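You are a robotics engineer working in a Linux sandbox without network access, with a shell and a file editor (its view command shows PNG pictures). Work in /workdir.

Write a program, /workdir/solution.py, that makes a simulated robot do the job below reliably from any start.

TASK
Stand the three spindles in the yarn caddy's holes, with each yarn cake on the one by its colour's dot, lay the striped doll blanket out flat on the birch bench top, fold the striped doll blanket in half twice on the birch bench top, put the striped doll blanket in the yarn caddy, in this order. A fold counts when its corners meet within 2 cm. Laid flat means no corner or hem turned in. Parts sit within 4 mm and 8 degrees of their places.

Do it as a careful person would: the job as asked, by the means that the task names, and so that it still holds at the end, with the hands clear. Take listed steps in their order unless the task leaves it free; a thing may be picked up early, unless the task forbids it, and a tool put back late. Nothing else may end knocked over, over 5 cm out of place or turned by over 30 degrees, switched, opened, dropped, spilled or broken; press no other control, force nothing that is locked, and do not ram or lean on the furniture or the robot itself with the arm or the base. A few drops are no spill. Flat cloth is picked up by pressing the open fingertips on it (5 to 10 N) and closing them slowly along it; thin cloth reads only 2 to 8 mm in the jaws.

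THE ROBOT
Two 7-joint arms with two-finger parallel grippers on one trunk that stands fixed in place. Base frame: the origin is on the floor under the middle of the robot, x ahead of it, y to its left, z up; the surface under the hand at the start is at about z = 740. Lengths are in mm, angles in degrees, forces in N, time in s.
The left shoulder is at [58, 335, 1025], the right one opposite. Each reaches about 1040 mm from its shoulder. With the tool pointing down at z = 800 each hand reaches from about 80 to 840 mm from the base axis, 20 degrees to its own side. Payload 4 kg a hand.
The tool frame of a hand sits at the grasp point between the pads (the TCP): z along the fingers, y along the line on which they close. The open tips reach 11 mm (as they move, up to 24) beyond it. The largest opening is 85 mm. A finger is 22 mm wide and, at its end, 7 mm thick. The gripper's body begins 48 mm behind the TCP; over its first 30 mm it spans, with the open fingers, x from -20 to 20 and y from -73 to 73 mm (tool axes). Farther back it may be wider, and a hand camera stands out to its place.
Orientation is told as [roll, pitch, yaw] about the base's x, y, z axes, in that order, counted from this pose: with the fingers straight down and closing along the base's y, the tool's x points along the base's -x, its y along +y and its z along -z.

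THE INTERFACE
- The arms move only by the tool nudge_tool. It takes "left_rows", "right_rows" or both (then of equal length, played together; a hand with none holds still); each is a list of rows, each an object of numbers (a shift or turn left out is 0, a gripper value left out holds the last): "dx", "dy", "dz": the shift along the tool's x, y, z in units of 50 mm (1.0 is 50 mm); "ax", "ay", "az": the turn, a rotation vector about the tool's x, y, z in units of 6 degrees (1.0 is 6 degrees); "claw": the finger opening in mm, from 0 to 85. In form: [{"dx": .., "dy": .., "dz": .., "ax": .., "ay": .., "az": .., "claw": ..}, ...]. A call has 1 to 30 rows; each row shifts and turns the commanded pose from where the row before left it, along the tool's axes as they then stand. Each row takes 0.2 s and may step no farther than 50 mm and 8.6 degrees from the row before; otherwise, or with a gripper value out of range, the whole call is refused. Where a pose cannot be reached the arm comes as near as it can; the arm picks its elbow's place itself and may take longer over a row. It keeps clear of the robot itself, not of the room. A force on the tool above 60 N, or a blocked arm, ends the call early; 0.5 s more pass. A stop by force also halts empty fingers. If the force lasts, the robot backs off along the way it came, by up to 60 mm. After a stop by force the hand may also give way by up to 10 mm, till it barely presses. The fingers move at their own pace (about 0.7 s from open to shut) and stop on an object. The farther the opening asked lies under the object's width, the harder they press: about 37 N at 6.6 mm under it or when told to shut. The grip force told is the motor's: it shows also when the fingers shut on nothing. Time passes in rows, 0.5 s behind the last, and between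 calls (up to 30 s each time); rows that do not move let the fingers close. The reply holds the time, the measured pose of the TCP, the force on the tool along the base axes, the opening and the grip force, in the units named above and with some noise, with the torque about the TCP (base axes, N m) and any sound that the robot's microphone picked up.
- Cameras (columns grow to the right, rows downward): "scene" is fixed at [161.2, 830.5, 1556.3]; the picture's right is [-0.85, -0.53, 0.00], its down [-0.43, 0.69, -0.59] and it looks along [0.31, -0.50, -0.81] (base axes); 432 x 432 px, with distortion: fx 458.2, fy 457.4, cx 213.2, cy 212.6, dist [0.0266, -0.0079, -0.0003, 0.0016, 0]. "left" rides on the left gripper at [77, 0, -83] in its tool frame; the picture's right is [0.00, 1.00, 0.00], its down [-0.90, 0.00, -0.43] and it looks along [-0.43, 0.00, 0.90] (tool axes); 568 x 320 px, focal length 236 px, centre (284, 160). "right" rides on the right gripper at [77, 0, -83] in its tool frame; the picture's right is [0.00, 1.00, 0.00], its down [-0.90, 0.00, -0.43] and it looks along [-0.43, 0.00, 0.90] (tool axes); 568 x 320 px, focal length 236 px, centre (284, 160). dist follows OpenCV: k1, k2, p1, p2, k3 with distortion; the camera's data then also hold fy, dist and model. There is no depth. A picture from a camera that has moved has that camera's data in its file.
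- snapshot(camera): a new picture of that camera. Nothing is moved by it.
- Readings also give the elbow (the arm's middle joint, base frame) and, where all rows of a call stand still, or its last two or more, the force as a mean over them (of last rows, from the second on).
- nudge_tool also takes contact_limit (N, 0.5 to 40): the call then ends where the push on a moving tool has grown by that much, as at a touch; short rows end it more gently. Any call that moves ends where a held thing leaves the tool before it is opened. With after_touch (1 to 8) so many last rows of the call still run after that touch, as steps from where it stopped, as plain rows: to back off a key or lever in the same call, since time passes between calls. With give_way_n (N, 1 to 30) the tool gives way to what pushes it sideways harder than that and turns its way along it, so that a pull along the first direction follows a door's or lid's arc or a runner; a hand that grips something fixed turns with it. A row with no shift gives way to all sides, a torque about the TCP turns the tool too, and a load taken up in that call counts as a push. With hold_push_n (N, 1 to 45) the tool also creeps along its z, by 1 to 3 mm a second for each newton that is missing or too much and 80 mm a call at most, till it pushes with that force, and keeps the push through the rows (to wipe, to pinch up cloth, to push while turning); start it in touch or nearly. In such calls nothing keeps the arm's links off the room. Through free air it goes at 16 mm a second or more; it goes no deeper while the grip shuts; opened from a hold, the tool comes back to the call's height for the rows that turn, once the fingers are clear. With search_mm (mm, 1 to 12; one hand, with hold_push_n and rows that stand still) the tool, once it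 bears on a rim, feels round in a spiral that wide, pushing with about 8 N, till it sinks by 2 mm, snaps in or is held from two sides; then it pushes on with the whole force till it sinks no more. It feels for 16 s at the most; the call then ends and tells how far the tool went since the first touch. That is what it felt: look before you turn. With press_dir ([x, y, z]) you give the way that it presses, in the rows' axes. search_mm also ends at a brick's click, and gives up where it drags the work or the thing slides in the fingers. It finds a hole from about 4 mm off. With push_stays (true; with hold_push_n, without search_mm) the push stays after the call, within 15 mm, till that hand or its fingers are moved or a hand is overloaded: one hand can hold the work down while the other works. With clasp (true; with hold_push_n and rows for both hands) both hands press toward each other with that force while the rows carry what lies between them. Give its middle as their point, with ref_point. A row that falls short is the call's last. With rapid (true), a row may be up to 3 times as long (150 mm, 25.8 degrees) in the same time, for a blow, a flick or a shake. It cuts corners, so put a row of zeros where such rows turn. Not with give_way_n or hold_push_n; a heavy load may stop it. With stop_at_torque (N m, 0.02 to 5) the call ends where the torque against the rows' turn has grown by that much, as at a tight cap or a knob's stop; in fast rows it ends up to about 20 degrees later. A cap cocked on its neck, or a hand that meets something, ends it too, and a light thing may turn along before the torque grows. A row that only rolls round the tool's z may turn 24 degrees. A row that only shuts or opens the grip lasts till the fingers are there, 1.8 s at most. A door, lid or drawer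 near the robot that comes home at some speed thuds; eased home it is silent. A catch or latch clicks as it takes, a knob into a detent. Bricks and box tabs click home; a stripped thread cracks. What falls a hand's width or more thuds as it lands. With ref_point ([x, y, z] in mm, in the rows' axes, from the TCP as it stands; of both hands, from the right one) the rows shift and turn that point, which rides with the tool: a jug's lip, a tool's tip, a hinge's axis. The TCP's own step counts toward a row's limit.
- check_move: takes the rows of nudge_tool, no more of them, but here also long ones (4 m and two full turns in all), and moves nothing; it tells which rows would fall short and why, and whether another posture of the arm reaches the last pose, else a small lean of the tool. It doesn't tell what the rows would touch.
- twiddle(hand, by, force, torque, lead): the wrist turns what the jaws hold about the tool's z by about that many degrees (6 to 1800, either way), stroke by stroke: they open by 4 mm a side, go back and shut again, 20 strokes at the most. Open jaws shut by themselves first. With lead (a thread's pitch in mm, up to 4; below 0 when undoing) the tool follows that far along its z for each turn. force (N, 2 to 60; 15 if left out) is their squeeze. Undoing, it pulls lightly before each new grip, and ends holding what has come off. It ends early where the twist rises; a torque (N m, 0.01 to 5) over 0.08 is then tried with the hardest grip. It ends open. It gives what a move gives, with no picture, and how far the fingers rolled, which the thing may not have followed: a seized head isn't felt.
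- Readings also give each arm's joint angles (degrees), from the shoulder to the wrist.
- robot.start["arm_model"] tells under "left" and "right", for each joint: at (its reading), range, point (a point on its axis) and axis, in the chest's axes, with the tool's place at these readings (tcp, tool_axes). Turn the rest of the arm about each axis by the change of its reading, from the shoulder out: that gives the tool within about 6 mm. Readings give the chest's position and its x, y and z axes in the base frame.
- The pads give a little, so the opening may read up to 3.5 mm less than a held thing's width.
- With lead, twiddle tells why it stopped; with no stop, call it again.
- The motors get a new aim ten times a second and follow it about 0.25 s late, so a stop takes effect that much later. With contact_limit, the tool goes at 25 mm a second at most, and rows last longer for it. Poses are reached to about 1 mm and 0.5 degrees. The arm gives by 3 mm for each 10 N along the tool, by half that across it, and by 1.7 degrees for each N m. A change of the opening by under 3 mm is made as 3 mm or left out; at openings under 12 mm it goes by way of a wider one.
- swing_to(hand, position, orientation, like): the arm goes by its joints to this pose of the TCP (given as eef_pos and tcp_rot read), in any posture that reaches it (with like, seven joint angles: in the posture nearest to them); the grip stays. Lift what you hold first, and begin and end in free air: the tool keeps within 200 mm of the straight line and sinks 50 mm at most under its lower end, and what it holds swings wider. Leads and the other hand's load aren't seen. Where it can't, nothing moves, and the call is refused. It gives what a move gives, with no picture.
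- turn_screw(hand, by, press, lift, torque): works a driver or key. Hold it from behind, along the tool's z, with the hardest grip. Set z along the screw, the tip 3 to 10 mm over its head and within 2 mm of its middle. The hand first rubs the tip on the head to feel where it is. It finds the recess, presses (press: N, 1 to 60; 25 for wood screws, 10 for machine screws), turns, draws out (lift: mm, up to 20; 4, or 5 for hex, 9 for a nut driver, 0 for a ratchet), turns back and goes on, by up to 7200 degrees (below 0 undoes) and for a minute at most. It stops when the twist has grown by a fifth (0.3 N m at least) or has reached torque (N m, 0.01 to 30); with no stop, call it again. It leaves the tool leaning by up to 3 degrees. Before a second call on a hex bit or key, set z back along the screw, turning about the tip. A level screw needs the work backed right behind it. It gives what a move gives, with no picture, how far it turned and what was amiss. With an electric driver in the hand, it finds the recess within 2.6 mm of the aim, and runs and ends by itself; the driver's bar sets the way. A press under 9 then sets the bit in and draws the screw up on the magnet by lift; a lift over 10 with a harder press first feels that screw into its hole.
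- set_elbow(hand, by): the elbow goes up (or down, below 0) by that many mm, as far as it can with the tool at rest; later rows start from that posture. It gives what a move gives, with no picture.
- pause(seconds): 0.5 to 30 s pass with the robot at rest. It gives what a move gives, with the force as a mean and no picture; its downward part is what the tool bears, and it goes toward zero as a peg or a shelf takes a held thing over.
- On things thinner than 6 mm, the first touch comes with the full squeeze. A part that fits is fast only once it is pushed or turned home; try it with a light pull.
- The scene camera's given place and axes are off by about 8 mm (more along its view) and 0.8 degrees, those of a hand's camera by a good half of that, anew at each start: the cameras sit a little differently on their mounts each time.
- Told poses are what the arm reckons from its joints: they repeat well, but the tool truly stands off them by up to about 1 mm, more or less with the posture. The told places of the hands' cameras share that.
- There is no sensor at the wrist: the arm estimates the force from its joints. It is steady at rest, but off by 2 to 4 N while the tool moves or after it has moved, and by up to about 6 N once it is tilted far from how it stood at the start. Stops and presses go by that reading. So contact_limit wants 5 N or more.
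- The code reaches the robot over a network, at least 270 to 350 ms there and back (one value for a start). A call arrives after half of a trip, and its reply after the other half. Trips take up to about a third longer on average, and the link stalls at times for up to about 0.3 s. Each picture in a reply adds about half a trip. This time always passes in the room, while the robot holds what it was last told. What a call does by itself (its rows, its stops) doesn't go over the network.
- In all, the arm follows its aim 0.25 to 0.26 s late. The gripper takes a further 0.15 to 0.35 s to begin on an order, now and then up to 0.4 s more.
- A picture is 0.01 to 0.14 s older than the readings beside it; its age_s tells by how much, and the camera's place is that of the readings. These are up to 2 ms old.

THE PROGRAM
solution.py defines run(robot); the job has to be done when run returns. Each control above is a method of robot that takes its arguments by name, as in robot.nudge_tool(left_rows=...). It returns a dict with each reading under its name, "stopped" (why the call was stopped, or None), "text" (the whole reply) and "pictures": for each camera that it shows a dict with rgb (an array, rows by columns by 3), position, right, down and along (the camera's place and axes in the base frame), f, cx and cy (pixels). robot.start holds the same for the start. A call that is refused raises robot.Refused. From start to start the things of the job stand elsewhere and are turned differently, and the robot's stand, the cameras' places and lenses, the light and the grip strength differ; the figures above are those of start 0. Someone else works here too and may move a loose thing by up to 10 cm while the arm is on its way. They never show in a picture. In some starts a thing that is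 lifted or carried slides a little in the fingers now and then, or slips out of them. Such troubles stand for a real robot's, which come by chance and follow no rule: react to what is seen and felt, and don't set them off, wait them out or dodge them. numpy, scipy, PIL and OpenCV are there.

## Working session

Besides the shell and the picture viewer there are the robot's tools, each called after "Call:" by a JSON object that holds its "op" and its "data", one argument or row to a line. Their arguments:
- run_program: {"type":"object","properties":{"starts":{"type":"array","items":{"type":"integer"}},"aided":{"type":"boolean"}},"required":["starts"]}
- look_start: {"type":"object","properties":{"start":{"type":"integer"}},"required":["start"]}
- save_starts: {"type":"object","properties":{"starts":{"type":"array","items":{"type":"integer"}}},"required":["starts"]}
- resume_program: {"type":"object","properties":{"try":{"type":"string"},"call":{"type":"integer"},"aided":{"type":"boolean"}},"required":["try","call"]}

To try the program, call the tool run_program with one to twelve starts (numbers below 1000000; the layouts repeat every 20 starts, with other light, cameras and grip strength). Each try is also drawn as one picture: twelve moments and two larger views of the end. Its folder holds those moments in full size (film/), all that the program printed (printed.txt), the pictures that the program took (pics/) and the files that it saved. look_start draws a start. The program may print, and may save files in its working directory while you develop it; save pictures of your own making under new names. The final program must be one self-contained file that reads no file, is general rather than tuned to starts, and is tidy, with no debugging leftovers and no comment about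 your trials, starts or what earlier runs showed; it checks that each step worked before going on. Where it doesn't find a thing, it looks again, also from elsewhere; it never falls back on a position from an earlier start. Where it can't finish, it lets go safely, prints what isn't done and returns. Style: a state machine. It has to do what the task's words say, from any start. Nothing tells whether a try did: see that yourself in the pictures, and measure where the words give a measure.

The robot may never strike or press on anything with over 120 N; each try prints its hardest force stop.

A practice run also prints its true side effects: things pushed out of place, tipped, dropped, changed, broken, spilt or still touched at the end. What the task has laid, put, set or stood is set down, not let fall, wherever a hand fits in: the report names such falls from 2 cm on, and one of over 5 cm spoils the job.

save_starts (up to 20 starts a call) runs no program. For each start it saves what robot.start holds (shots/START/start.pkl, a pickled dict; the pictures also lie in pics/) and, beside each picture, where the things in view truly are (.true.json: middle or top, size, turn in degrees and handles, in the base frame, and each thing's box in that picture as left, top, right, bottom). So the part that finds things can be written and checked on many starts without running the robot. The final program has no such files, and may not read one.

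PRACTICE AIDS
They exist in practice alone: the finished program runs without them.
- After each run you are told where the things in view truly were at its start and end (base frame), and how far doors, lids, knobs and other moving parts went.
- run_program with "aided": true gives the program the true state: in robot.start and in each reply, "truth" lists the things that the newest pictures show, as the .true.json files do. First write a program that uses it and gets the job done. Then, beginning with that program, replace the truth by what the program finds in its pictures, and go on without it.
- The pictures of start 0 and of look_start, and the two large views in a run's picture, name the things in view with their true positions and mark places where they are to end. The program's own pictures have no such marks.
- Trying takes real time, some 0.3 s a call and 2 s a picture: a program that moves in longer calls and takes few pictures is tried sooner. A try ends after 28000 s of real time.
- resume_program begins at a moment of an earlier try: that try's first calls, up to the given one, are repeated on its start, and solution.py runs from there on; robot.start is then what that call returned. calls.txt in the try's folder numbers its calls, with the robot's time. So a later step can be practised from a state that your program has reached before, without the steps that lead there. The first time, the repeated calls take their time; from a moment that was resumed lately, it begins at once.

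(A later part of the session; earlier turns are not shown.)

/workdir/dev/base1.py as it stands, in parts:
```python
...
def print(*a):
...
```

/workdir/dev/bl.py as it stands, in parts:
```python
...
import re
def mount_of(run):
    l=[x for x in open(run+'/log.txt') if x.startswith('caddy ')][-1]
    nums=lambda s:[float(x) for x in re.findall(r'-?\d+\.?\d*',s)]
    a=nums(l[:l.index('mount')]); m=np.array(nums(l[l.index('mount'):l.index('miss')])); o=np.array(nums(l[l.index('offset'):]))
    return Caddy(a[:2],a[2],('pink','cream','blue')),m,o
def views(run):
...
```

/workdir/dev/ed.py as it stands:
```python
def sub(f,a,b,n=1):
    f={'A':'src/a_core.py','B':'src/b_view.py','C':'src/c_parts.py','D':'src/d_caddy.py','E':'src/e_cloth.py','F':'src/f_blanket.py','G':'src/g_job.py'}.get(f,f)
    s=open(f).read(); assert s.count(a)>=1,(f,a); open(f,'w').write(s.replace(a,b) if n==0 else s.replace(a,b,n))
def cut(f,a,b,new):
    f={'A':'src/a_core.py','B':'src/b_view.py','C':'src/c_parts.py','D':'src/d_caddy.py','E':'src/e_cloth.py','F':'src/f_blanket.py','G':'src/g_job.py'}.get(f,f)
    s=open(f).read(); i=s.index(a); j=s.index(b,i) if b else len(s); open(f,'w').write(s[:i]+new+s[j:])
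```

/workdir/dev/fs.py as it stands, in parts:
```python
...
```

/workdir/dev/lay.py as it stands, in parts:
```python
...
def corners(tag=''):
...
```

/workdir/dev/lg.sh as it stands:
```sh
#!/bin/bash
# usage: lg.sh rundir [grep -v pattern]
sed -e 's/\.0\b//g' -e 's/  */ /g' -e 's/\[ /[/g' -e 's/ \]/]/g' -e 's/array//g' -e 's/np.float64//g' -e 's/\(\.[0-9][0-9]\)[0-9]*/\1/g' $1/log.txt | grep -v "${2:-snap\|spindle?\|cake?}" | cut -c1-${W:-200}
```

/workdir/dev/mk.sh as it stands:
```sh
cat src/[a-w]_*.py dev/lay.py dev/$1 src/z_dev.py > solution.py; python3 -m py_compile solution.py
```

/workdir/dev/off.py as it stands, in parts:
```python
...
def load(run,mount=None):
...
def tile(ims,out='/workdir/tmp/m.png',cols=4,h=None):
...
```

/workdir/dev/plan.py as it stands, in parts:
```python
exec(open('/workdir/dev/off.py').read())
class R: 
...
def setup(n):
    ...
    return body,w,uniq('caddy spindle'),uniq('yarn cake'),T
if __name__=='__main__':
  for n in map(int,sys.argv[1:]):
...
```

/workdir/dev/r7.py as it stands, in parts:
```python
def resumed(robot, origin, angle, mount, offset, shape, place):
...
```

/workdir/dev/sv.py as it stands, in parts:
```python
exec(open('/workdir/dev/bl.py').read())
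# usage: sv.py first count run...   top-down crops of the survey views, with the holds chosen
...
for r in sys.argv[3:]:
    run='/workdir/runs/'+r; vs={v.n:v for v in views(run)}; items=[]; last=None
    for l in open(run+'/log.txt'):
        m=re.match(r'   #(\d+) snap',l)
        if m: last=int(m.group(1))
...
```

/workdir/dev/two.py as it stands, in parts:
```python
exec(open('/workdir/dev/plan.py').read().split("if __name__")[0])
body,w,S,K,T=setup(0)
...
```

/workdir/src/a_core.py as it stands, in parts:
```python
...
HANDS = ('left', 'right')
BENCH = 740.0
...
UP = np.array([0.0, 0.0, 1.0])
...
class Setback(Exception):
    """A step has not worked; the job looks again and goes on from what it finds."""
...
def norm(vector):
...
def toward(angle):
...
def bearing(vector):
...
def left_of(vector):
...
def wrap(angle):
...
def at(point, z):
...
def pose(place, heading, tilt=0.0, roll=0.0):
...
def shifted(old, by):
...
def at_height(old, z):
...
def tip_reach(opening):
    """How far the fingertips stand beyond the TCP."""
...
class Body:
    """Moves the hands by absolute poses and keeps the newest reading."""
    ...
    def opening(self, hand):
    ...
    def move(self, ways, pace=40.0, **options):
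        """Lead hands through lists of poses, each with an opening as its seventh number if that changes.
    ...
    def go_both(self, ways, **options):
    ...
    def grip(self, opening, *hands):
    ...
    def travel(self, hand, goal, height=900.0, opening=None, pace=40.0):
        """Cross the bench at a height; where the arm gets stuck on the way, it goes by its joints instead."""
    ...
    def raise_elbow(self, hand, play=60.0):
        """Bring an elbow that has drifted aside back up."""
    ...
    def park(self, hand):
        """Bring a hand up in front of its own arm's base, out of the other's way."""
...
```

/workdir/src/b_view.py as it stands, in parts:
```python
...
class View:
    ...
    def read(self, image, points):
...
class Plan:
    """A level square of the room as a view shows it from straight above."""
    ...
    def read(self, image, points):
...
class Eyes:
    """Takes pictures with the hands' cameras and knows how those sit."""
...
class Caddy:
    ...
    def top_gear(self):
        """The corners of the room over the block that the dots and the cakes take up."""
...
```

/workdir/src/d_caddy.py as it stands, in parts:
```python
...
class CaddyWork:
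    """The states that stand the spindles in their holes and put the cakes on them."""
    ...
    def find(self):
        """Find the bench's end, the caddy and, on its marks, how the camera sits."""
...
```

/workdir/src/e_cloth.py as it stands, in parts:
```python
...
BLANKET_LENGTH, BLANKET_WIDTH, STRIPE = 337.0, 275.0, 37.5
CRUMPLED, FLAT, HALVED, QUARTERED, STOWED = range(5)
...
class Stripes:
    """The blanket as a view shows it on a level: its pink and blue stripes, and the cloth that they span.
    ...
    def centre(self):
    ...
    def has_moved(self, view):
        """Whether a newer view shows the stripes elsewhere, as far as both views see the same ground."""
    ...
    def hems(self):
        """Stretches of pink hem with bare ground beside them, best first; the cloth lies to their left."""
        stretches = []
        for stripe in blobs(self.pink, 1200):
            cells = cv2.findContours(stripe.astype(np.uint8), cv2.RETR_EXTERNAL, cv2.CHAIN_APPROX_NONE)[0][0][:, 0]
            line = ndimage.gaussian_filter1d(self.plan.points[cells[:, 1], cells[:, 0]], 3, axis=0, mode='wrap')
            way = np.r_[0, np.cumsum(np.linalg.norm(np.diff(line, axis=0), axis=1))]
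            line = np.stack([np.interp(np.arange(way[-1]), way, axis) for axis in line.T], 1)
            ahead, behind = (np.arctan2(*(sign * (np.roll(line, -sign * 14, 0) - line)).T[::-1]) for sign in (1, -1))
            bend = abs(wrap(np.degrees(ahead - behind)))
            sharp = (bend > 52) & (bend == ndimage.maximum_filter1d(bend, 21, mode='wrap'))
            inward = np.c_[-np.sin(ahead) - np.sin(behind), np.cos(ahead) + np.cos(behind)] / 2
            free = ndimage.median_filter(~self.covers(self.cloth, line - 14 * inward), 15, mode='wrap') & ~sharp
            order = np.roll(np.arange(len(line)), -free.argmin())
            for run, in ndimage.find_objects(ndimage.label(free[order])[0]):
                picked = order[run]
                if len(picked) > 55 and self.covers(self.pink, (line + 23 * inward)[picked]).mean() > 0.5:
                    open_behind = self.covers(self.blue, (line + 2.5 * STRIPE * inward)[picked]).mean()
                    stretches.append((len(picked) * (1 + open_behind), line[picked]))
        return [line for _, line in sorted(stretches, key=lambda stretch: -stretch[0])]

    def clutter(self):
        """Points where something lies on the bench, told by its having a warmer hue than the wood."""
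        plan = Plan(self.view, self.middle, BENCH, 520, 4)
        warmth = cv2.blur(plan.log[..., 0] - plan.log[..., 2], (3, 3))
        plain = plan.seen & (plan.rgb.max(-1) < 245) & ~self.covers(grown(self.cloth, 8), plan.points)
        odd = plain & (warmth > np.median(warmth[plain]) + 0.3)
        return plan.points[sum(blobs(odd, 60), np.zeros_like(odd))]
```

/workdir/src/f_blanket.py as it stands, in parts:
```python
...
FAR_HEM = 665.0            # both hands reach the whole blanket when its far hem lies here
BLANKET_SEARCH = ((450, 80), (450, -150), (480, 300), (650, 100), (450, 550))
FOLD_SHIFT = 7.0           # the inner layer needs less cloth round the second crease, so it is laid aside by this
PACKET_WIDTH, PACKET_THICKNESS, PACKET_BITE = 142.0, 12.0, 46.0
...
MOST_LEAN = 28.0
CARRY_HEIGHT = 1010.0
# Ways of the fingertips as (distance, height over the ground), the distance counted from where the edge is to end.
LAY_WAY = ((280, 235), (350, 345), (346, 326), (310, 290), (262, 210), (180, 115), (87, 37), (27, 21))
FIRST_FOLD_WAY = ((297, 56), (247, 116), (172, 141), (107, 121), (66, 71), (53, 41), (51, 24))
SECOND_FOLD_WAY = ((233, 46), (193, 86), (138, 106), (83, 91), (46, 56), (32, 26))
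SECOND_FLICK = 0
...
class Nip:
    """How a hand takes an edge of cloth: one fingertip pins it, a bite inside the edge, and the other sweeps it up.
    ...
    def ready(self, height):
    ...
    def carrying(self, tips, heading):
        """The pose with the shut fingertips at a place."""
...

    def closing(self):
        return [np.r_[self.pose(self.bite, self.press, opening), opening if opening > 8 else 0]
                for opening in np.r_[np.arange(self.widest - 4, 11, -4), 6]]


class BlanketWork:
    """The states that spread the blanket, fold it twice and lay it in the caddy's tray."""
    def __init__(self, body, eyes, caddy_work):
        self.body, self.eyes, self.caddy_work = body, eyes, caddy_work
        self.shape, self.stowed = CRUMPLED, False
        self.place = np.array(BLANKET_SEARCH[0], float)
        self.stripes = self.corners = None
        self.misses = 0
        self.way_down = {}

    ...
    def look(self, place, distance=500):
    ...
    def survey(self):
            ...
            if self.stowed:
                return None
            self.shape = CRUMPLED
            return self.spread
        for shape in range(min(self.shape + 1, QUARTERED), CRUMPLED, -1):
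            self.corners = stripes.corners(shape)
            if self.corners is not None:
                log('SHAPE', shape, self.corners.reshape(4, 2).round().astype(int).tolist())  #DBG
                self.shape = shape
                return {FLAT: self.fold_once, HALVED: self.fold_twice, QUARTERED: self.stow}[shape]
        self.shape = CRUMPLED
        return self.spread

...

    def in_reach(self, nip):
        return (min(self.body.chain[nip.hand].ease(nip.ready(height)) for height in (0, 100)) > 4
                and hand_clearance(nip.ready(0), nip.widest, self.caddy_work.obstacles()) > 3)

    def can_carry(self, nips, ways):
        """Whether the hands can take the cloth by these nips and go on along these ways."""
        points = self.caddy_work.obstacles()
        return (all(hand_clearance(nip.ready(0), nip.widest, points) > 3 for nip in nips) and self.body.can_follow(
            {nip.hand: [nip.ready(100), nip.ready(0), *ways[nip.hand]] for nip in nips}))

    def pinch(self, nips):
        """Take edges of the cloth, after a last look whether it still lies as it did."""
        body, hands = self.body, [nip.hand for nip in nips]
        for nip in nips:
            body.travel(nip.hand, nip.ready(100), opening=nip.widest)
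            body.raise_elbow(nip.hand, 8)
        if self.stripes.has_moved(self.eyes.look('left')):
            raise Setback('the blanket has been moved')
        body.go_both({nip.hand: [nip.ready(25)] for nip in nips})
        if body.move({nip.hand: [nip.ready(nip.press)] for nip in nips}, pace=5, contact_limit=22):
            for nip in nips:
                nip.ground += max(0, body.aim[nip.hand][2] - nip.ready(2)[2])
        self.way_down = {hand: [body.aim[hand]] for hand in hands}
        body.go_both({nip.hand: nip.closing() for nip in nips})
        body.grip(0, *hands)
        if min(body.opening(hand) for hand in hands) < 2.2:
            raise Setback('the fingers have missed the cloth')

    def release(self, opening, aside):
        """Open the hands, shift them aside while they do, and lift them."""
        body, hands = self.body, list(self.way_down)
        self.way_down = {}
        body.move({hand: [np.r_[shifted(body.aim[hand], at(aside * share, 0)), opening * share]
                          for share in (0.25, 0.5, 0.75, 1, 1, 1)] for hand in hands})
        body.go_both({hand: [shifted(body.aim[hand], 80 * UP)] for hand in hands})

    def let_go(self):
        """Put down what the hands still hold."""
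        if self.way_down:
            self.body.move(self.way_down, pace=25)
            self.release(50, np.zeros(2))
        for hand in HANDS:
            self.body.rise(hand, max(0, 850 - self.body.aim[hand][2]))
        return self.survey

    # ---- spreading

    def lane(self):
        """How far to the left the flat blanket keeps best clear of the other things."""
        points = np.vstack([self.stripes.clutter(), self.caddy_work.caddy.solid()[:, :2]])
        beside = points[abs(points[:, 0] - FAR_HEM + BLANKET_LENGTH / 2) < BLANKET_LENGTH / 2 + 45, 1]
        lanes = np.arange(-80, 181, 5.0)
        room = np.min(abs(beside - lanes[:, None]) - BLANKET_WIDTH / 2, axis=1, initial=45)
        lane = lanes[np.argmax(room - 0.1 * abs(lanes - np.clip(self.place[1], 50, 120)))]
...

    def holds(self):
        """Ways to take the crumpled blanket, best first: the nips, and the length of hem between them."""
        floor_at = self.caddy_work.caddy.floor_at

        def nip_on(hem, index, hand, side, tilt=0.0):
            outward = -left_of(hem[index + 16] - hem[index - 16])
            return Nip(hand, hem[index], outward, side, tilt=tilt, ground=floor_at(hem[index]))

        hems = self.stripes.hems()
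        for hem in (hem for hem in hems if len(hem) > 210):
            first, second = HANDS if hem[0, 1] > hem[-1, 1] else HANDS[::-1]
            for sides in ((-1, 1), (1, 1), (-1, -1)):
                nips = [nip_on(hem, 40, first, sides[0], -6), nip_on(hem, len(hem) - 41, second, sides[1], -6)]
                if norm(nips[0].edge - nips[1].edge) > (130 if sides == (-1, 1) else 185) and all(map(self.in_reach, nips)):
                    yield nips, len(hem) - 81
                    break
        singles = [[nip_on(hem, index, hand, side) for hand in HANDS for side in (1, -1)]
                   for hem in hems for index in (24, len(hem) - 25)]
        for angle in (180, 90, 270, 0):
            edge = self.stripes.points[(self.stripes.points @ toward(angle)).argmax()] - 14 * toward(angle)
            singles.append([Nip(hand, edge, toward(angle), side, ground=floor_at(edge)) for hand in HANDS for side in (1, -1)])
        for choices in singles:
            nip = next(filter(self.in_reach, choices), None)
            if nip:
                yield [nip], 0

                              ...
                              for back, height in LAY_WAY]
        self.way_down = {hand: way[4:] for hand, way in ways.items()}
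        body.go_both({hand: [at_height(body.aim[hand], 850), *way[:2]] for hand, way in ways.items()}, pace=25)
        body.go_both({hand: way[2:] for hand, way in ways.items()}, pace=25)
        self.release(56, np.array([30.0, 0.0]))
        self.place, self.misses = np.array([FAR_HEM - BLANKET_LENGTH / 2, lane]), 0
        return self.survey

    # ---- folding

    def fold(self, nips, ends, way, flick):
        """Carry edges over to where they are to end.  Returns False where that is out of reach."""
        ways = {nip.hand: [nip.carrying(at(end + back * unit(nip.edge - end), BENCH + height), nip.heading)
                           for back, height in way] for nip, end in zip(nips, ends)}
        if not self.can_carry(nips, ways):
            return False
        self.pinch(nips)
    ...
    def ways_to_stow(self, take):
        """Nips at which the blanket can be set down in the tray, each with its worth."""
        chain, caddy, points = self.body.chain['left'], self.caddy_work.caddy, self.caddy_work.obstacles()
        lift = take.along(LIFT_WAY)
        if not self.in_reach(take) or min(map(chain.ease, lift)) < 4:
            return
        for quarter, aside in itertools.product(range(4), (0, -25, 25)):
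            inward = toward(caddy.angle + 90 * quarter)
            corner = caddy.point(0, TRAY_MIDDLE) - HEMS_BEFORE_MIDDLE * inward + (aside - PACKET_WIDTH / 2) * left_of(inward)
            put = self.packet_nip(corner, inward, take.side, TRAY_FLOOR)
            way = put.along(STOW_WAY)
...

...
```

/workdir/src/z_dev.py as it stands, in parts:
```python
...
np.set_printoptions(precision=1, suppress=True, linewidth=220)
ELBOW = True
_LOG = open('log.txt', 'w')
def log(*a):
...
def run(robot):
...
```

```bash
cd /workdir; python3 dev/st.py runs/026_start1*; python3 dev/fs.py runs/026_start1* runs/025*
```

```text
start100 (  0   2  3) ( -3   2  8) ( -6  -1 13) (  8  -2 19) 18/14  ->  (  4  10  3) ( -2  -3  3) ( -9  -2  5) (  8  -5 21) 24/17 True
start101 (  5  -3  3) (  3   1  8) (-11   1  8) (  2   1 19) 17/16  ->  (  9   2  3) (  1  -1  6) (-10   0  2) ( -1   0 19) 19/19 True
start102 (  4  -3  3) ( -4   1  7) ( -3  -5 11) (  3   7 21) 21/14  ->  (  6   2  8) ( -2   0  9) ( -2  -9 17) ( -2   7 38) 31/15 True
start103 (  1  -2  3) ( -2   0  9) ( -6   2 14) (  7  -1 19) 17/12  ->  (  2   6  3) ( -3   0  7) ( -4  -5 11) (  5  -1 18) 17/12 True
start104 (  3   0  3) (  1   0  8) ( -9  -1 11) (  4   1 20) 17/14  ->  (  7   1  2) (  1   0  7) (-10  -2  8) (  2   1 18) 18/17 True
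start105 (  3   0  3) ( -1  -3  8) ( -6  -4 13) (  5   7 19) 18/16  ->  (  0   6  3) (  2  -9  3) ( -5  -7  7) (  4   9 20) 25/18 True
start107 (  6  -1  3) ( -1  -2  8) ( -7  -5 13) (  3   8 18) 18/16  ->  (  7  12  3) ( -4  -5  3) ( -8  -9  5) (  5   1 24) 26/26 True
start108 (  0   0  3) ( -5   1  9) ( -4   0 14) ( 10  -1 18) 18/15  ->  (  4  11  3) ( -9  -2  3) ( -5  -4  7) ( 10  -5 16) 23/19 True
026_start100 f1  [1, -2, 10] [2, -5, 10] | f2 [[0, -3, 5], [-3, -6, 10], [-4, 8, 16]] 18.3/14.0
026_start101 f1  [-13, -5, 3] [-23, -10, 5] | f2 [[-13, -5, 2], [-15, -10, 7], [4, 1, 16]] 23.7/22.0026_start101 f1  [5, -2, 9] [-2, -8, 14] | f2 [[4, -2, 5], [4, -16, 5], [4, -3, 16]] 17.2/16.5
026_start102 f1  [4, -7, 4] [-15, -12, 9] | f2 [[4, -7, 4], [-2, -7, 8], [10, 0, 18]] 20.6/13.9
026_start103 f1  [4, -2, 11] [-1, -7, 11] | f2 [[2, -2, 6], [4, -6, 11], [1, 6, 16]] 17.1/12.4
026_start104 f1  [0, -2, 8] [-6, -8, 12] | f2 [[0, -2, 5], [-1, -13, 8], [1, 1, 17]] 17.1/14.1
026_start105 f1  [-2, -4, 11] [-13, -8, 11] | f2 [[-3, -4, 5], [-4, -9, 10], [7, 2, 16]] 17.6/15.6
026_start106 f1  [-1, -9, 11] [2, 0, 8] | f2 [[1, -28, 1], [-3, -8, 5], [-4, -9, 15]] 28.0/28.0
026_start107 f1  [0, -7, 10] [-15, -11, 8] | f2 [[-1, -7, 5], [-3, -13, 10], [9, -2, 15]] 17.6/16.3
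026_start108 f1  [2, -4, 10] [-2, -7, 6] | f2 [[1, -5, 6], [0, -4, 11], [-2, 10, 15]] 18.1/15.3

026_start110 f1  [-1, -7, 11] [-4, -5, 6] | f2 [[2, -43, 0], [-2, -6, 5], [-4, 11, 11]] 55.4/54.3

025_start1 f1  [2, -5, 7] [-9, -11, 11] | f2 [[1, -5, 5], [5, -8, 9], [7, 3, 17]] 18.6/11.2
025_start10 f1  [0, -7, 11] [-4, -6, 5] | f2 [[-1, -7, 5], [0, -8, 10], [3, 5, 17]] 18.0/13.3
025_start11 f1  [-8, -6, 12] [-14, -10, 6] | f2 [[-9, -6, 5], [-9, -2, 10], [2, 7, 16]] 20.3/17.0
025_start13 f1  [0, -8, 9] [-12, -9, 7] | f2 [[-1, -8, 5], [-1, -9, 11], [7, 3, 16]] 17.7/14.4
025_start14 f1  [0, -8, 10] [-9, -8, 8] | f2 [[-1, -8, 5], [1, -7, 11], [6, 5, 17]] 19.0/14.8
025_start17 f1  [0, -12, 9] [-9, -12, 10] | f2 [[0, -12, 5], [6, -11, 10], [10, -4, 15]] 18.5/12.8
025_start18 f1  [-1, -6, 10] [-7, -11, 11] | f2 [[-2, -6, 5], [2, -7, 10], [7, 3, 16]] 17.7/12.7
025_start19 f1  [1, -6, 11] [-9, -8, 11] | f2 [[-1, -6, 5], [0, -8, 10], [6, 4, 18]] 19.4/13.4
025_start3 f1  [3, -6, 12] [-8, -9, 11] | f2 [[1, -6, 5], [5, -7, 10], [9, 5, 16]] 19.0/13.6
025_start5 f1  [2, -7, 10] [-10, -9, 9] | f2 [[1, -7, 5], [4, -7, 10], [9, 5, 16]] 19.0/14.4
025_start8 f1  [4, -4, 8] [-10, -11, 12] | f2 [[2, -4, 5], [0, -9, 10], [7, 4, 17]] 18.8/14.8
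025_start9 f1  [2, -7, 6] [-11, -10, 10] | f2 [[2, -6, 5], [0, -7, 10], [8, 4, 17]] 19.2/13.6
```

```bash
cd /workdir; python3 - <<'E'
exec(open('dev/ed.py').read())
sub('F','''        body, hands = self.body, [nip.hand for nip in nips]
        for nip in nips:
            body.travel(nip.hand, nip.ready(100), opening=nip.widest)
            body.raise_elbow(nip.hand, 8)
        if self.stripes.has_moved(self.eyes.look('left')):
''','''        nips = sorted(nips, key=lambda nip: nip.edge[0] + 60 * (nip.hand == 'right'))
        body, hands = self.body, [nip.hand for nip in nips]
        if hands[0] == 'right':
            body.park('left')
        for nip in nips:
            body.travel(nip.hand, nip.ready(100), opening=nip.widest)
            body.raise_elbow(nip.hand, 8 if len(nips) > 1 else 60)
        if self.stripes.has_moved(self.eyes.look(hands[-1])):
''')
E
sh dev/mk.sh r7.py
```

```text
(no output)
```

Call:
{"op": "resume_program", "data": {
  "try": "026_start110",
  "call": 158,
  "aided": true
}}

```text
start 110: the program ran to its end; ended at 404 s after 18 calls; force stops 0; side effects: none; picture: runs/034_start110/film.png
truly, at the start (base frame, mm): caddy spindle middle [451.0, 552.0, 752.0], turned -132.0 degrees; yarn cake middle [481.0, 445.0, 766.0], turned 48.0 degrees; caddy spindle middle [411.0, 507.0, 752.0], turned -132.0 degrees; yarn cake middle [427.0, 385.0, 766.0], turned 48.0 degrees; caddy spindle middle [371.0, 462.0, 752.0], turned -132.0 degrees; yarn cake middle [534.0, 505.0, 766.0], turned 48.0 degrees; striped doll blanket middle [447.0, 21.0, 765.0], its own corners [[462.0, 2.0, 743.0], [462.0, 110.0, 743.0], [402.0, 86.0, 758.0], [377.0, -106.0, 743.0]], 26% lying open; birch bench top top [635.0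, 305.0, 740.0], turned -90.0 degrees; yarn caddy top [444.0, 478.0, 746.0], turned -132.0 degrees; yarn caddy middle [477.0, 448.0, 756.0], turned -132.0 degrees
truly, at the end (base frame, mm): caddy spindle middle [618.0, 429.0, 793.0], turned -9.0 degrees; yarn cake middle [618.0, 429.0, 790.0], turned 49.0 degrees; caddy spindle middle [565.0, 370.0, 793.0], turned -10.0 degrees; yarn cake middle [566.0, 370.0, 790.0], turned 48.0 degrees; caddy spindle middle [511.0, 310.0, 793.0], turned -9.0 degrees; yarn cake middle [511.0, 310.0, 790.0], turned 18.0 degrees; striped doll blanket middle [425.0, -29.0, 752.0], its own corners [[342.0, -75.0, 743.0], [339.0, -88.0, 760.0], [336.0, -100.0, 750.0], [340.0, -82.0, 748.0]], 28% lying open; birch bench top top [635.0, 305.0, 740.0], turned -90.0 degrees; yarn caddy top [444.0, 477.0, 746.0], turned -132.0 degrees
```

```bash
cd /workdir; W=250 dev/lg.sh $(ls -d runs/* | tail -1) 'snap\|File\|\^^' | tail -n +7
```

```text
 #3 nudge l [329.2 330.2 1079. -0. 0.3 -0.2] F [-1. -2.3 -0.1] o 85.3 0 q [99 -33 60 107 28 91 -44] E [104 553 1379] t362/5 
 #4 set_e l [329.5 330. 1079.2 0. 0.2 0.] F [-1. 0.2 0.1] o 85.3 0 q [54 -10 45 107 7 80 -10] E [24 391 1440] t365/8 
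 #5 nudge r [371.9 173. 860.6 175.7 -10. 0.] F [0.8 0.8 0.6] o 42.1 0 q [58 45 -9 75 19 58 102] E [223 -79 1321] t371/13 
 #6 nudge l [516.1 165.2 862.3 -3.9 -5.7 -0.1] F [0.4 -0.5 0.3] o 42.5 0 q [41 42 38 89 -28 65 8] E [279 147 1334] t375/16 
 #7 set_e l [516.4 165.3 862.5 -3.9 -5.7 -0.1] F [0.2 -1. 0.] o 42.5 0 q [32 39 22 88 -17 61 -1] E [291 194 1350] t376/18 
 moved? 17328 18831 4
 #9 nudge l [516.4 164.6 788.1 -3.9 -5.8 -0.2] F [-1.8 -1.2 0.] o 42.5 0 q [30 46 19 92 -19 52 1] E [325 183 1317] t378/21 
 #9 nudge r [372.2 173.2 785.4 175.5 -10.1 -0.1] F [0.7 0.3 0.9] o 42.1 0 q [58 51 -8 78 21 49 98] E [236 -53 1288] t378/21 
 #10 nudge l [516.3 164.6 766.6 -3.9 -5.7 -0.3] F [-1.9 -0.3 5.8] o 42.8 1 q [30 48 18 92 -20 49 2] E [335 181 1306] t380/25 
 #10 nudge r [372.9 173.6 767.7 175.6 -10.1 0.1] F [0.2 -2.5 9.1] o 42.5 3 q [59 53 -6 78 20 47 99] E [236 -44 1278] t380/25 
 #11 nudge l [515.5 147.4 770.1 -3.9 -5.8 -0.2] F [-3.7 0.5 8.6] o 6.5 30 q [31 48 18 91 -20 50 -1] E [331 171 1305] t383/39 
 #11 nudge r [371.7 158.2 770. 175.5 -10.2 -0.4] F [1.7 3. 8.1] o 6.8 34 q [59 51 -6 82 21 44 98] E [235 -54 1289] t383/39 
 #12 nudge l [515.5 147.4 770.1 -3.9 -5.8 -0.2] F [-3.6 0.5 8.7] o 6.5 31 q [31 48 18 91 -20 50 -1] E [331 171 1305] t384/44 
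 #12 nudge r [371.7 158.2 770. 175.5 -10.2 -0.4] F [1.8 2.8 8.1] o 6.8 34 q [59 51 -6 82 21 44 98] E [235 -54 1289] t384/44 
 #13 nudge l [499.3 -64.1 791.6 -3.9 -6. -0.2] F [-2.5 -1. 0.9] o 4.7 44 q [48 56 17 66 -19 65 -24] E [300 75 1259] t388/64 
 #13 nudge r [354.7 -56.3 789.3 175.5 -10.1 0.1] F [1.5 -0.1 1.2] o 6.1 31 q [47 33 -3 121 27 22 102] E [222 -165 1376] t388/64 
 #14 nudge l [499.2 -64. 791.1 -3.8 -6. -0.2] F [-0.9 -2. -0.1] o 60.1 0 q [48 56 17 66 -19 65 -24] E [300 75 1258] t392/79 
 #14 nudge r [354.2 -55.9 789.4 175.6 -10.1 0.2] F [0.1 0.4 -0.2] o 60.5 0 q [47 33 -3 121 27 22 101] E [222 -165 1376] t392/79 
 #15 nudge l [499.9 -63.4 870. -3.8 -6. -0.2] F [-1.1 -0.4 0.2] o 60.1 0 q [48 51 20 62 -19 75 -25] E [281 89 1289] t394/88 
 #15 nudge r [353.5 -56. 868.9 175.6 -10.1 0.2] F [1. 0.1 -0.9] o 60.5 0 q [41 24 -11 116 21 37 108] E [189 -224 1411] t394/88 
 #16 nudge r [329.4 -330.1 1080.1 -0.4 -0.1 -0.1] F [0.9 0.3 -1.5] o 85.3 0 q [17 -6 15 106 2 80 -3] E [21 -348 1443] t400/96 
 #17 nudge l [303.4 -20.2 1129.3 -1.8 24.9 -0.5] F [-0.7 -2.1 -0.6] o 85.3 0 q [94 7 26 90 20 74 -71] E [62 279 1442] t403/101 
survey [431.5 -31.7] True [147]
CLOTH [[342, -75, 743], [339, -88, 760], [336, -100, 750], [340, -82, 748]] open 0.28 top 776 spread 26.6/25.7
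 shape 3 across [166.2 167.6 168.8] along [151. 140.8 152.7] cut [4.6 2. 2.4 3.4] filled 0.85
SHAPE 3 [[337, -101], [354, 49], [503, -111], [521, 28]]
CLOTH end [[342, -75, 743], [339, -88, 760], [336, -100, 750], [340, -82, 748]] open 0.28 top 776 spread 26.6/25.7
STACK end [[-2, -7, 5], [-6, -25, 7], [-3, -13, 17]]
```

```bash
cd /workdir; cat > dev/lastpic.py <<'E'
exec(open('/workdir/dev/off.py').read())
# usage: lastpic.py reach run[:k]...  top-down crops of the k-th last left view
ims=[]
for a in sys.argv[2:]:
    r,*ks=a.split(':'); vs=[v for v in load('/workdir/runs/'+r) if v.hand=='left']
    for k in ks or ['1']:
        v=vs[-int(k)]; t=[t for t in (v.truth or []) if 'blanket' in t['name']]; c=np.array(t[0]['centre']) if t else np.array([450,0,750])
        p=Plan(v,c,c[2],int(sys.argv[1]),int(sys.argv[1])/160); im=p.rgb.astype(np.uint8)[::-1,::-1].copy()
        cv2.putText(im,r+':%d'%v.n,(3,12),0,.45,(255,255,255)); ims.append(im)
tile(ims,cols=min(4,len(ims)))
E
python3 dev/lastpic.py 130 034_start110
```

```text
(no output)
```

View /workdir/tmp/m.png

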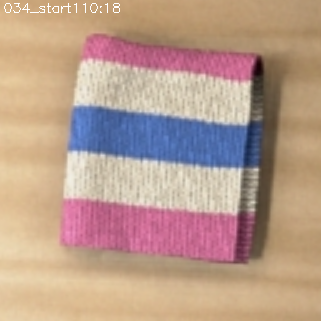

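```bash
cd /workdir; python3 - <<'E'
s=open('dev/r7.py').read(); open('dev/lay.py','a').write(s[:s.index('def run')])
E
cat > dev/r8.py <<'E'
def run(robot):
    body, eyes, cw, bw = resumed(robot, [565.4, 369.2], -132.0, [-0.3, 3.8, 6.9, 0.2, 0.2, 0.1], [0.6, 0.2, 0], FLAT, [437, 47])
    for y, x, o, h, head in ((160, 385, 24, 7, 86), (-55, 372, 36, 7, 86), (160, 385, 36, 9, 86), (-55, 372, 24, 5, 86)):
        def P(z, o): return pose([x, y, BENCH + z + tip_reach(o)], head)
        body.travel('left', P(60, o), 880, opening=o)
        body.move({'left': [P(22, o)]}); body.move({'left': [P(h, o)]}, pace=4)
        body.move({'left': [np.r_[P(h, k), k if k > 8 else 0] for k in np.r_[np.arange(o - 4, 11, -4), 6]]}); body.grip(0, 'left')
        body.move({'left': [P(70, 0)]}, pace=20); eyes.look('left'); corners('lifted %s' % ((o, h),))
        body.move({'left': [P(12, 0)]}, pace=20); body.grip(50, 'left'); body.move({'left': [P(90, 0)]})
E
sh dev/mk.sh r8.py
```

```text
(no output)
```

Call:
{"op": "resume_program", "data": {
  "try": "026_start110",
  "call": 158,
  "aided": true
}}

```text
start 110: the program ran to its end; ended at 475 s after 40 calls; force stops 0; side effects: none; picture: runs/035_start110/film.png
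truly, at the start (base frame, mm): caddy spindle middle [451.0, 552.0, 752.0], turned -132.0 degrees; yarn cake middle [481.0, 445.0, 766.0], turned 48.0 degrees; caddy spindle middle [411.0, 507.0, 752.0], turned -132.0 degrees; yarn cake middle [427.0, 385.0, 766.0], turned 48.0 degrees; caddy spindle middle [371.0, 462.0, 752.0], turned -132.0 degrees; yarn cake middle [534.0, 505.0, 766.0], turned 48.0 degrees; striped doll blanket middle [447.0, 21.0, 765.0], its own corners [[462.0, 2.0, 743.0], [462.0, 110.0, 743.0], [402.0, 86.0, 758.0], [377.0, -106.0, 743.0]], 26% lying open; birch bench top top [635.0, 305.0, 740.0], turned -90.0 degrees; yarn caddy top [444.0, 478.0, 746.0], turned -132.0 degrees; yarn caddy middle [477.0, 448.0, 756.0], turned -132.0 degrees
truly, at the end (base frame, mm): caddy spindle middle [618.0, 429.0, 793.0], turned -9.0 degrees; yarn cake middle [618.0, 429.0, 790.0], turned 49.0 degrees; caddy spindle middle [565.0, 370.0, 793.0], turned -10.0 degrees; yarn cake middle [566.0, 370.0, 790.0], turned 48.0 degrees; caddy spindle middle [511.0, 310.0, 793.0], turned -9.0 degrees; yarn cake middle [511.0, 310.0, 790.0], turned 18.0 degrees; striped doll blanket middle [406.0, 70.0, 747.0], its own corners [[341.0, -66.0, 743.0], [333.0, 209.0, 745.0], [385.0, 187.0, 747.0], [317.0, -60.0, 745.0]], 49% lying open; birch bench top top [635.0, 305.0, 740.0], turned -90.0 degrees; yarn caddy top [444.0, 477.0, 746.0], turned -132.0 degrees; orange jumper middle [663.0, -287.0, 769.0], its own corners (two of the hem, then the upper outer ends) [[769.0, -294.0, 744.0], [565.0, -357.0, 743.0], [609.0, -298.0, 743.0], [660.0, -236.0, 743.0]], the middle of its top edge [694.0, -341.0, 741.0], 17% lying open
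```

```bash
cd /workdir; W=250 dev/lg.sh $(ls -d runs/* | tail -1) 'snap\|File\|\^^' | sed 's/ q \[.*//' | grep -B4 CLOTH
```

```text
 #3 nudge l [385. 158.8 771.3 86.1 -0.1 -0.1] F [-0.3 -0.4 4.2] o 23.8 0
 #4 nudge l [384.5 158.6 772. 86.1 -0.3 -0.2] F [-1.5 -1.3 4.4] o 4.3 44
 #5 nudge l [384.5 158.6 772. 86.1 -0.3 -0.2] F [-1.6 -1.3 4.4] o 4.3 44
 #6 nudge l [384.2 159.2 834.6 86.1 -0.1 -0.1] F [-0.2 -0.8 -1.] o 4.3 44
CLOTH lifted (24, 7) [[339, -63, 743], [376, 200, 801], [371, 193, 812], [339, -70, 754]] open 0.47 top 825 spread 276.5/272.5
--
 #13 nudge l [372.4 -56.7 770.4 86.1 -0.1 -0.1] F [-2.2 -1.1 1.1] o 35.6 1
 #14 nudge l [372.6 -56.2 772.3 86.1 -0. 0.] F [-1.6 -1.8 -0.1] o 3.6 10
 #15 nudge l [372.6 -56.2 772.3 86.1 -0. 0.] F [-1.6 -1.9 -0.1] o 3.6 10
 #16 nudge l [371.8 -55.8 834.8 86.1 0. -0.1] F [-0.6 -2. -1.4] o 3.6 10
CLOTH lifted (36, 7) [[338, -65, 743], [334, 206, 744], [324, 182, 748], [346, -55, 799]] open 0.48 top 818 spread 271/271
--
 #23 nudge l [384.9 158.8 772. 86.1 -0. 0.] F [-0.4 -0.6 0.2] o 36.4 0
 #24 nudge l [384.6 158.7 774. 86.2 -0. 0.] F [-0.6 -0.7 0.] o 4.3 9
 #25 nudge l [384.6 158.7 774. 86.2 -0. 0.] F [-0.6 -0.7 -0.1] o 4.3 9
 #26 nudge l [384.2 159.2 835.2 86.1 -0. 0.] F [-1.5 -0.7 1.4] o 4.3 9
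CLOTH lifted (36, 9) [[340, -66, 743], [336, 208, 744], [388, 187, 766], [316, -59, 745]] open 0.48 top 819 spread 274/274
--
 #33 nudge l [372.3 -56.5 770.8 86.1 -0. 0.] F [0.9 -0.6 3.5] o 23.8 0
 #34 nudge l [372.1 -56.4 771.2 86.1 -0. 0.] F [0.2 -0.1 2.1] o 0 36
 #35 nudge l [372.1 -56.4 771.3 86.1 -0. 0.] F [0.3 0. 2.] o 0 35
 #36 nudge l [371.7 -56. 835.8 86.1 -0. 0.] F [-0.3 -1.2 1.1] o 0 35
CLOTH lifted (24, 5) [[341, -66, 743], [333, 209, 745], [385, 187, 747], [317, -60, 745]] open 0.49 top 775 spread 275.1/275.1
```

```bash
cd /workdir; python3 - <<'E'
exec(open('dev/ed.py').read())
sub('E',"            bend = abs(wrap(np.degrees(ahead - behind)))\n","            bend = wrap(np.degrees(ahead - behind))\n")
sub('E',"if len(picked) > 55 and","if len(picked) > 165 and")
sub('E','''    def clutter(self):''','''    def tips(self, middle):
        """The pink places that stand out farthest from a point, each with the direction in which it points."""
        pink, cloth = self.plan.points[self.pink], self.plan.points[self.cloth]
        while len(pink):
            tip = pink[np.linalg.norm(pink - middle, axis=1).argmax()]
            yield tip, tip - cloth[np.linalg.norm(cloth - tip, axis=1) < 60].mean(0)
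            pink = pink[np.linalg.norm(pink - tip, axis=1) > 70]

    def clutter(self):''')
sub('F',"FOLD_SHIFT = 7.0 ","FOLD_SHIFT = 9.0 ")
sub('F',"CARRY_HEIGHT = 1010.0\n","CARRY_HEIGHT = 1010.0\nGRAZING = (18, 14, 11, 8, 5.5, 3, 0)  # heights at which to try for the top layer alone\n")
sub('F',"SECOND_FOLD_WAY = ((233, 46), (193, 86), (138, 106), (83, 91), (46, 56), (32, 26))","SECOND_FOLD_WAY = ((233, 46), (193, 86), (138, 106), (88, 91), (56, 56), (45, 26))")
sub('F','''    def closing(self):
        return [np.r_[self.pose(self.bite, self.press, opening), opening if opening > 8 else 0]''','''    def closing(self, height):
        return [np.r_[self.pose(self.bite, self.press + height, opening), opening if opening > 8 else 0]''')
sub('F',"        self.misses = 0\n","        self.spreads = self.hem_spreads = 0\n")
cut('F','    def in_reach','    def can_carry','')
cut('F','    def pinch(self','    def release','''    def pinch(self, nips, heights=(0,)):
        """Take edges of the cloth, at the first of some heights where the fingers catch it.

        The hand nearer to the robot goes first, since it lies under the other's arm.
        """
        body, nips = self.body, sorted(nips, key=lambda nip: nip.edge[0] + 60 * (nip.hand == 'right'))
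        if nips[0].hand == 'right':
            body.park('left')
        for nip in nips:
            body.travel(nip.hand, nip.ready(100), opening=nip.widest)
            body.raise_elbow(nip.hand, 8 if len(nips) > 1 else 60)
        if self.stripes.has_moved(self.eyes.look(nips[-1].hand)):
            raise Setback('the blanket has been moved')
        body.go_both({nip.hand: [nip.ready(25 + 2 * heights[0])] for nip in nips})
        for height in heights:
            if body.move({nip.hand: [nip.ready(nip.press + height)] for nip in nips}, pace=5,
                         contact_limit=10 if height else 22):
                for nip in nips:
                    nip.ground += max(0, body.aim[nip.hand][2] - nip.ready(2 + height)[2])
            self.way_down.update({nip.hand: [body.aim[nip.hand]] for nip in nips})
            body.go_both({nip.hand: nip.closing(height) for nip in nips})
            body.grip(0, *(nip.hand for nip in nips))
            log('   pinch', height, [(nip.hand, body.opening(nip.hand)) for nip in nips])  #DBG
            nips = [nip for nip in nips if body.opening(nip.hand) < 2.2]
            if not nips:
                return
            body.grip(nips[0].widest, *(nip.hand for nip in nips))
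        raise Setback('the fingers have missed the cloth')

''')
cut('F','    def release','    # ---- spreading','''    def release(self, opening, aside):
        """Open the hands, shift them aside while they do, and lift them."""
        body, hands = self.body, list(self.way_down)
        self.way_down = {}
        body.move({hand: [np.r_[shifted(body.aim[hand], at(aside * share, 0)), opening * share]
                          for share in (0.25, 0.5, 0.75, 1, 1, 1)] for hand in hands})
        body.move({hand: [shifted(body.aim[hand], 80 * UP)] for hand in hands})

    def let_go(self):
        """Put down what the hands still hold, and take them away, the farther one first."""
        body = self.body
        if self.way_down:
            if body.move(self.way_down, pace=25):
                body.move({hand: [at_height(body.aim[hand], BENCH + 60)] for hand in self.way_down}, contact_limit=8)
            self.release(50, np.zeros(2))
        for hand in sorted(HANDS, key=lambda hand: -body.aim[hand][0]):
            with contextlib.suppress(Setback):
                body.park(hand)
        return self.survey

''')
cut('F','    def holds(self)','    # ---- folding','''    def hem_holds(self):
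        """Ways to take a hem with both hands: the nips, the length of hem between them, and whether it turns over."""
        floor_at = self.caddy_work.caddy.floor_at
        for hem in self.stripes.hems():
            inset = int(np.clip((len(hem) - 130) / 2, 20, 40))
            order = HANDS if hem[0, 1] > hem[-1, 1] else HANDS[::-1]
            for sides, hands in itertools.product(((-1, 1), (1, 1), (-1, -1), (1, -1)), (order, order[::-1])):
                nips = [Nip(hand, hem[index], -left_of(hem[index + 16] - hem[index - 16]), side, tilt=lean * side,
                            ground=floor_at(hem[index]))
                        for hand, index, side, lean in zip(hands, (inset, len(hem) - 1 - inset), sides, (6, -6))]
                yield nips, len(hem) - 1 - 2 * inset, hands[0] == 'left'

    def tip_holds(self):
        """Ways to take the blanket by one tip and turn it over, to bring a hidden hem to light."""
        for tip, outward in self.stripes.tips(self.place + 25 * toward(137 * self.spreads)):
            for hand, side in itertools.product(HANDS, (1, -1)):
                yield [Nip(hand, tip, outward, side, ground=self.caddy_work.caddy.floor_at(tip))], 0, True

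    @staticmethod
    def ways_to_spread(nips, span, over, lane):
        """The hands' ways up from their nips, together round to the lane, and out along it."""
        far, stretch = (FAR_HEM, 1.0) if span else (FAR_HEM + 45, 1.2)
        middles = np.array([(far - back, lane, BENCH + stretch * height) for back, height in LAY_WAY])
        starts = [nip.pose(nip.bite, 90)[:3] for nip in nips]
        middle, ways = np.mean(starts, 0), {}
        for nip, start in zip(nips, starts):
            spoke, aside, heading = start - middle, 90 if nip.hand == 'left' else -90, 180 * over + 90 * nip.side
            swing = wrap(aside - bearing(spoke)) if span else 0
            turn = swing + wrap(heading - nip.heading - swing)
            ways[nip.hand] = []
            for share in (0, 0.25, 0.5, 0.75):
                out = (norm(spoke) + share * (span / 2 - norm(spoke))) * toward(bearing(spoke) + share * swing)
                ways[nip.hand].append(pose(middle + share * (middles[0] - middle) + at(out, 0),
                                           nip.heading + share * turn, nip.tilt))
            ways[nip.hand] += [nip.carrying(place + at(span / 2 * toward(aside), 0), heading) for place in middles]
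        return ways

    def spread(self):
        """Lift the blanket till it hangs free, by a hem where one shows, and draw it out over the bench."""
        lane = self.lane()
        for nips, span, over in itertools.chain(self.hem_holds() if self.hem_spreads < 4 else (), self.tip_holds()):
            ways = self.ways_to_spread(nips, span, over, lane)
            if self.can_carry(nips, ways):
                break
        else:
            raise Setback('the blanket is out of reach')
        log('   hold', [(nip.hand, nip.edge, round(nip.heading)) for nip in nips], span)  #DBG
        layered = self.spreads > 0 and self.stripes.cloth.sum() < 0.7 * BLANKET_LENGTH * BLANKET_WIDTH
        self.spreads += 1
        self.hem_spreads = self.hem_spreads + 1 if span else 0
        self.pinch(nips, GRAZING if layered else (0,))
        self.way_down = {hand: way[-4:] for hand, way in ways.items()}
        self.body.go_both({hand: way[:-6] for hand, way in ways.items()}, pace=25)
        self.body.go_both({hand: way[-6:] for hand, way in ways.items()}, pace=25)
        self.release(56, np.array([30.0, 0.0]))
        self.place = np.array([FAR_HEM - BLANKET_LENGTH / 2, lane])
        return self.survey

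''')
sub('F',"                self.shape = shape\n","                self.shape, self.hem_spreads = shape, 0\n")
sub('F',"        if not self.in_reach(take) or min(map(chain.ease, lift)) < 4:","        if not self.can_carry([take], {'left': lift}):")
E
cat > dev/r9.py <<'E'
def run(robot):
    # cloth only: spread, fold twice, then unfold from the packet and fold again
    body = Body(robot); eyes = Eyes(body); work = CaddyWork(body, eyes); bw = BlanketWork(body, eyes, work)
    body.park('right'); work.find()
    state = bw.survey; n = 0; packets = 0
    while n < 60:
        if state == bw.stow:
            packets += 1
            if packets == 2: break
            bw.shape = CRUMPLED; state = bw.spread
        log('STATE', state.__name__); n += 1
        try: state = state()
        except Setback as e:
            log('SETBACK', e); state = bw.let_go
E
cat > dev/seqs.sh <<'E'
#!/bin/bash
for d in "$@"; do echo -n "${d#*start}: "; grep '^STATE\|^SETBACK\|^SHAPE\|^   hold\|^STOWED\|^Trace' $d/log.txt | sed -n '/STATE survey/,$p' | sed -e 's/STATE survey//;s/STATE let_go//;s/STATE fold_.*/f/;s/STATE //;s/^SHAPE \(.\).*/S\1/;s/SETBACK.*left the tool.*/!slip/;s/SETBACK a move ended early: \(.\{12,50\}\).*/!(\1)/;s/SETBACK \(.*\)/!(\1)/;s/^   hold.*\] \([0-9]*\)$/h\1/;s/STOWED \([A-Za-z]*\).*/\1/;s/spread//' | tr '\n' ' ' | sed 's/  */ /g'; echo; done
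E
chmod +x dev/seqs.sh; sed -i 's/^ELBOW = True/ELBOW = False/' src/z_dev.py
cat > tmp/t.py <<'E'
exec(open('/workdir/dev/bl.py').read())
exec(open('/workdir/dev/plan.py').read().split("if __name__")[0].split('\n',1)[1])
for r in ('026_start111','026_start106','026_start110','026_start102'):
    run='/workdir/runs/'+r; vs={v.n:v for v in views(run)}; body,w,*_=setup(int(r[-2:])%20); out=''
    for l in open(run+'/log.txt'):
        m=re.match(r'   #(\d+) snap',l)
        if m: last=int(m.group(1))
        if l.startswith('survey'):
            v=vs[last]; c=np.array([float(x) for x in re.findall(r'-?\d+\.?\d*',l[:l.index(']')])]); w.caddy=v.caddy
            bw=BlanketWork(body,None,w); bw.stripes=Stripes(v,c,746,w.caddy.top_gear()); bw.place=bw.stripes.centre(); t0=time.time(); lane=bw.lane()
            for k,(nips,span,over) in enumerate(itertools.chain(bw.hem_holds(),bw.tip_holds())):
                if bw.can_carry(nips,bw.ways_to_spread(nips,span,over,lane)): break
            else: span=-1
            out+=' %s:%d/%d'%([len(h) for h in bw.stripes.hems()],span,k)
    print(r,out)
E
python3 tmp/t.py
```

```text
026_start111  []:0/0 [203]:130/0 [200]:0/8 [209]:130/0 [245]:164/2 [270, 184]:189/0 [276, 201]:195/2 []:0/0 []:0/0 []:0/0 []:0/0 [201]:0/8 [212]:0/8 []:0/0 []:0/0 []:0/0 []:0/0 []:0/0 []:0/0 [288]:0/8 [206, 237]:0/16 [171]:0/8 [288]:207/2 [265, 187]:184/0 [281]:200/2 [218]:0/8 []:0/0
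026_start106  [236]:155/0 [262, 263]:181/0 [275]:194/0 []:0/0 []:0/0 []:0/0 []:0/0 [175]:0/8 [191]:0/8 [226]:0/8 []:0/0 []:0/0 []:0/0 []:0/0 []:0/0 []:0/0 []:0/0 []:0/0 []:0/0 [230]:0/8 [179]:0/8 [290]:209/2 [224]:143/0 [306]:225/2 []:0/0 []:0/0 [280]:199/2 [274]:0/8 [186]:0/8 [180]:0/8
026_start110  [237]:156/0 [270, 265]:189/0 [279]:198/0 [181]:130/0 []:0/0 []:0/0 []:0/0 []:0/0 [279]:198/4 [174]:0/8 [241]:0/8 []:0/0 []:0/0 [185]:130/0 []:0/0 []:0/0 []:0/0 [240]:0/8 []:0/0 []:0/0 [169]:0/8 [249]:168/2 [273]:192/0 []:0/0 []:0/0 []:0/0 [281]:0/8 [270, 265]:189/0 [271, 267]:190/0
026_start102  [239]:158/0 [203]:0/8 []:0/0 []:0/0 [268]:0/8 []:0/0 []:0/0 []:0/0 []:0/0 [317]:0/8 [236]:155/0 [273, 269]:192/0 [275, 269]:194/0 [322]:241/0 []:0/0 []:0/0
```

```bash
cd /workdir; cat > tmp/t.py <<'E'
exec(open('/workdir/dev/bl.py').read())
vs={v.n:v for v in views('/workdir/runs/026_start111')}
ims=[]
for n,c in ((132,(384,-14)),(214,(450,60))):
    v=vs[n]; s=Stripes(v,np.array(c,float),746,v.caddy.top_gear()); im=s.plan.rgb.copy()
    m=im.copy(); m[s.pink]=(255,0,0); m[s.blue]=(0,0,255)
    L=cv2.GaussianBlur(s.plan.log,(0,0),1); r=(L[...,0]-2*L[...,1]+L[...,2])*300+100
    ims+=[x[220:540,220:540][::-1,::-1] for x in (im,m,r)]
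    if n==132:
        for x in range(315,375,4): print(x-380+384, im[x,380].astype(int), '%.2f'%((r[x,380]-100)/300), end=' | ')
tile(ims,cols=3)
E
python3 tmp/t.py
```

```text
319 [240 174 210] 0.50 | 323 [249 165 201] 0.59 | 327 [254 164 202] 0.65 | 331 [254 176 214] 0.62 | 335 [255 158 195] 0.68 | 339 [235 152 181] 0.57 | 343 [255 252 250] 0.04 | 347 [248 248 225] -0.08 | 351 [244 244 217] -0.10 | 355 [219 218 202] -0.07 | 359 [250 250 238] -0.05 | 363 [255 255 245] -0.04 | 367 [254 254 246] -0.03 | 371 [255 255 249] -0.02 | 375 [254 255 254] -0.01 | 
```

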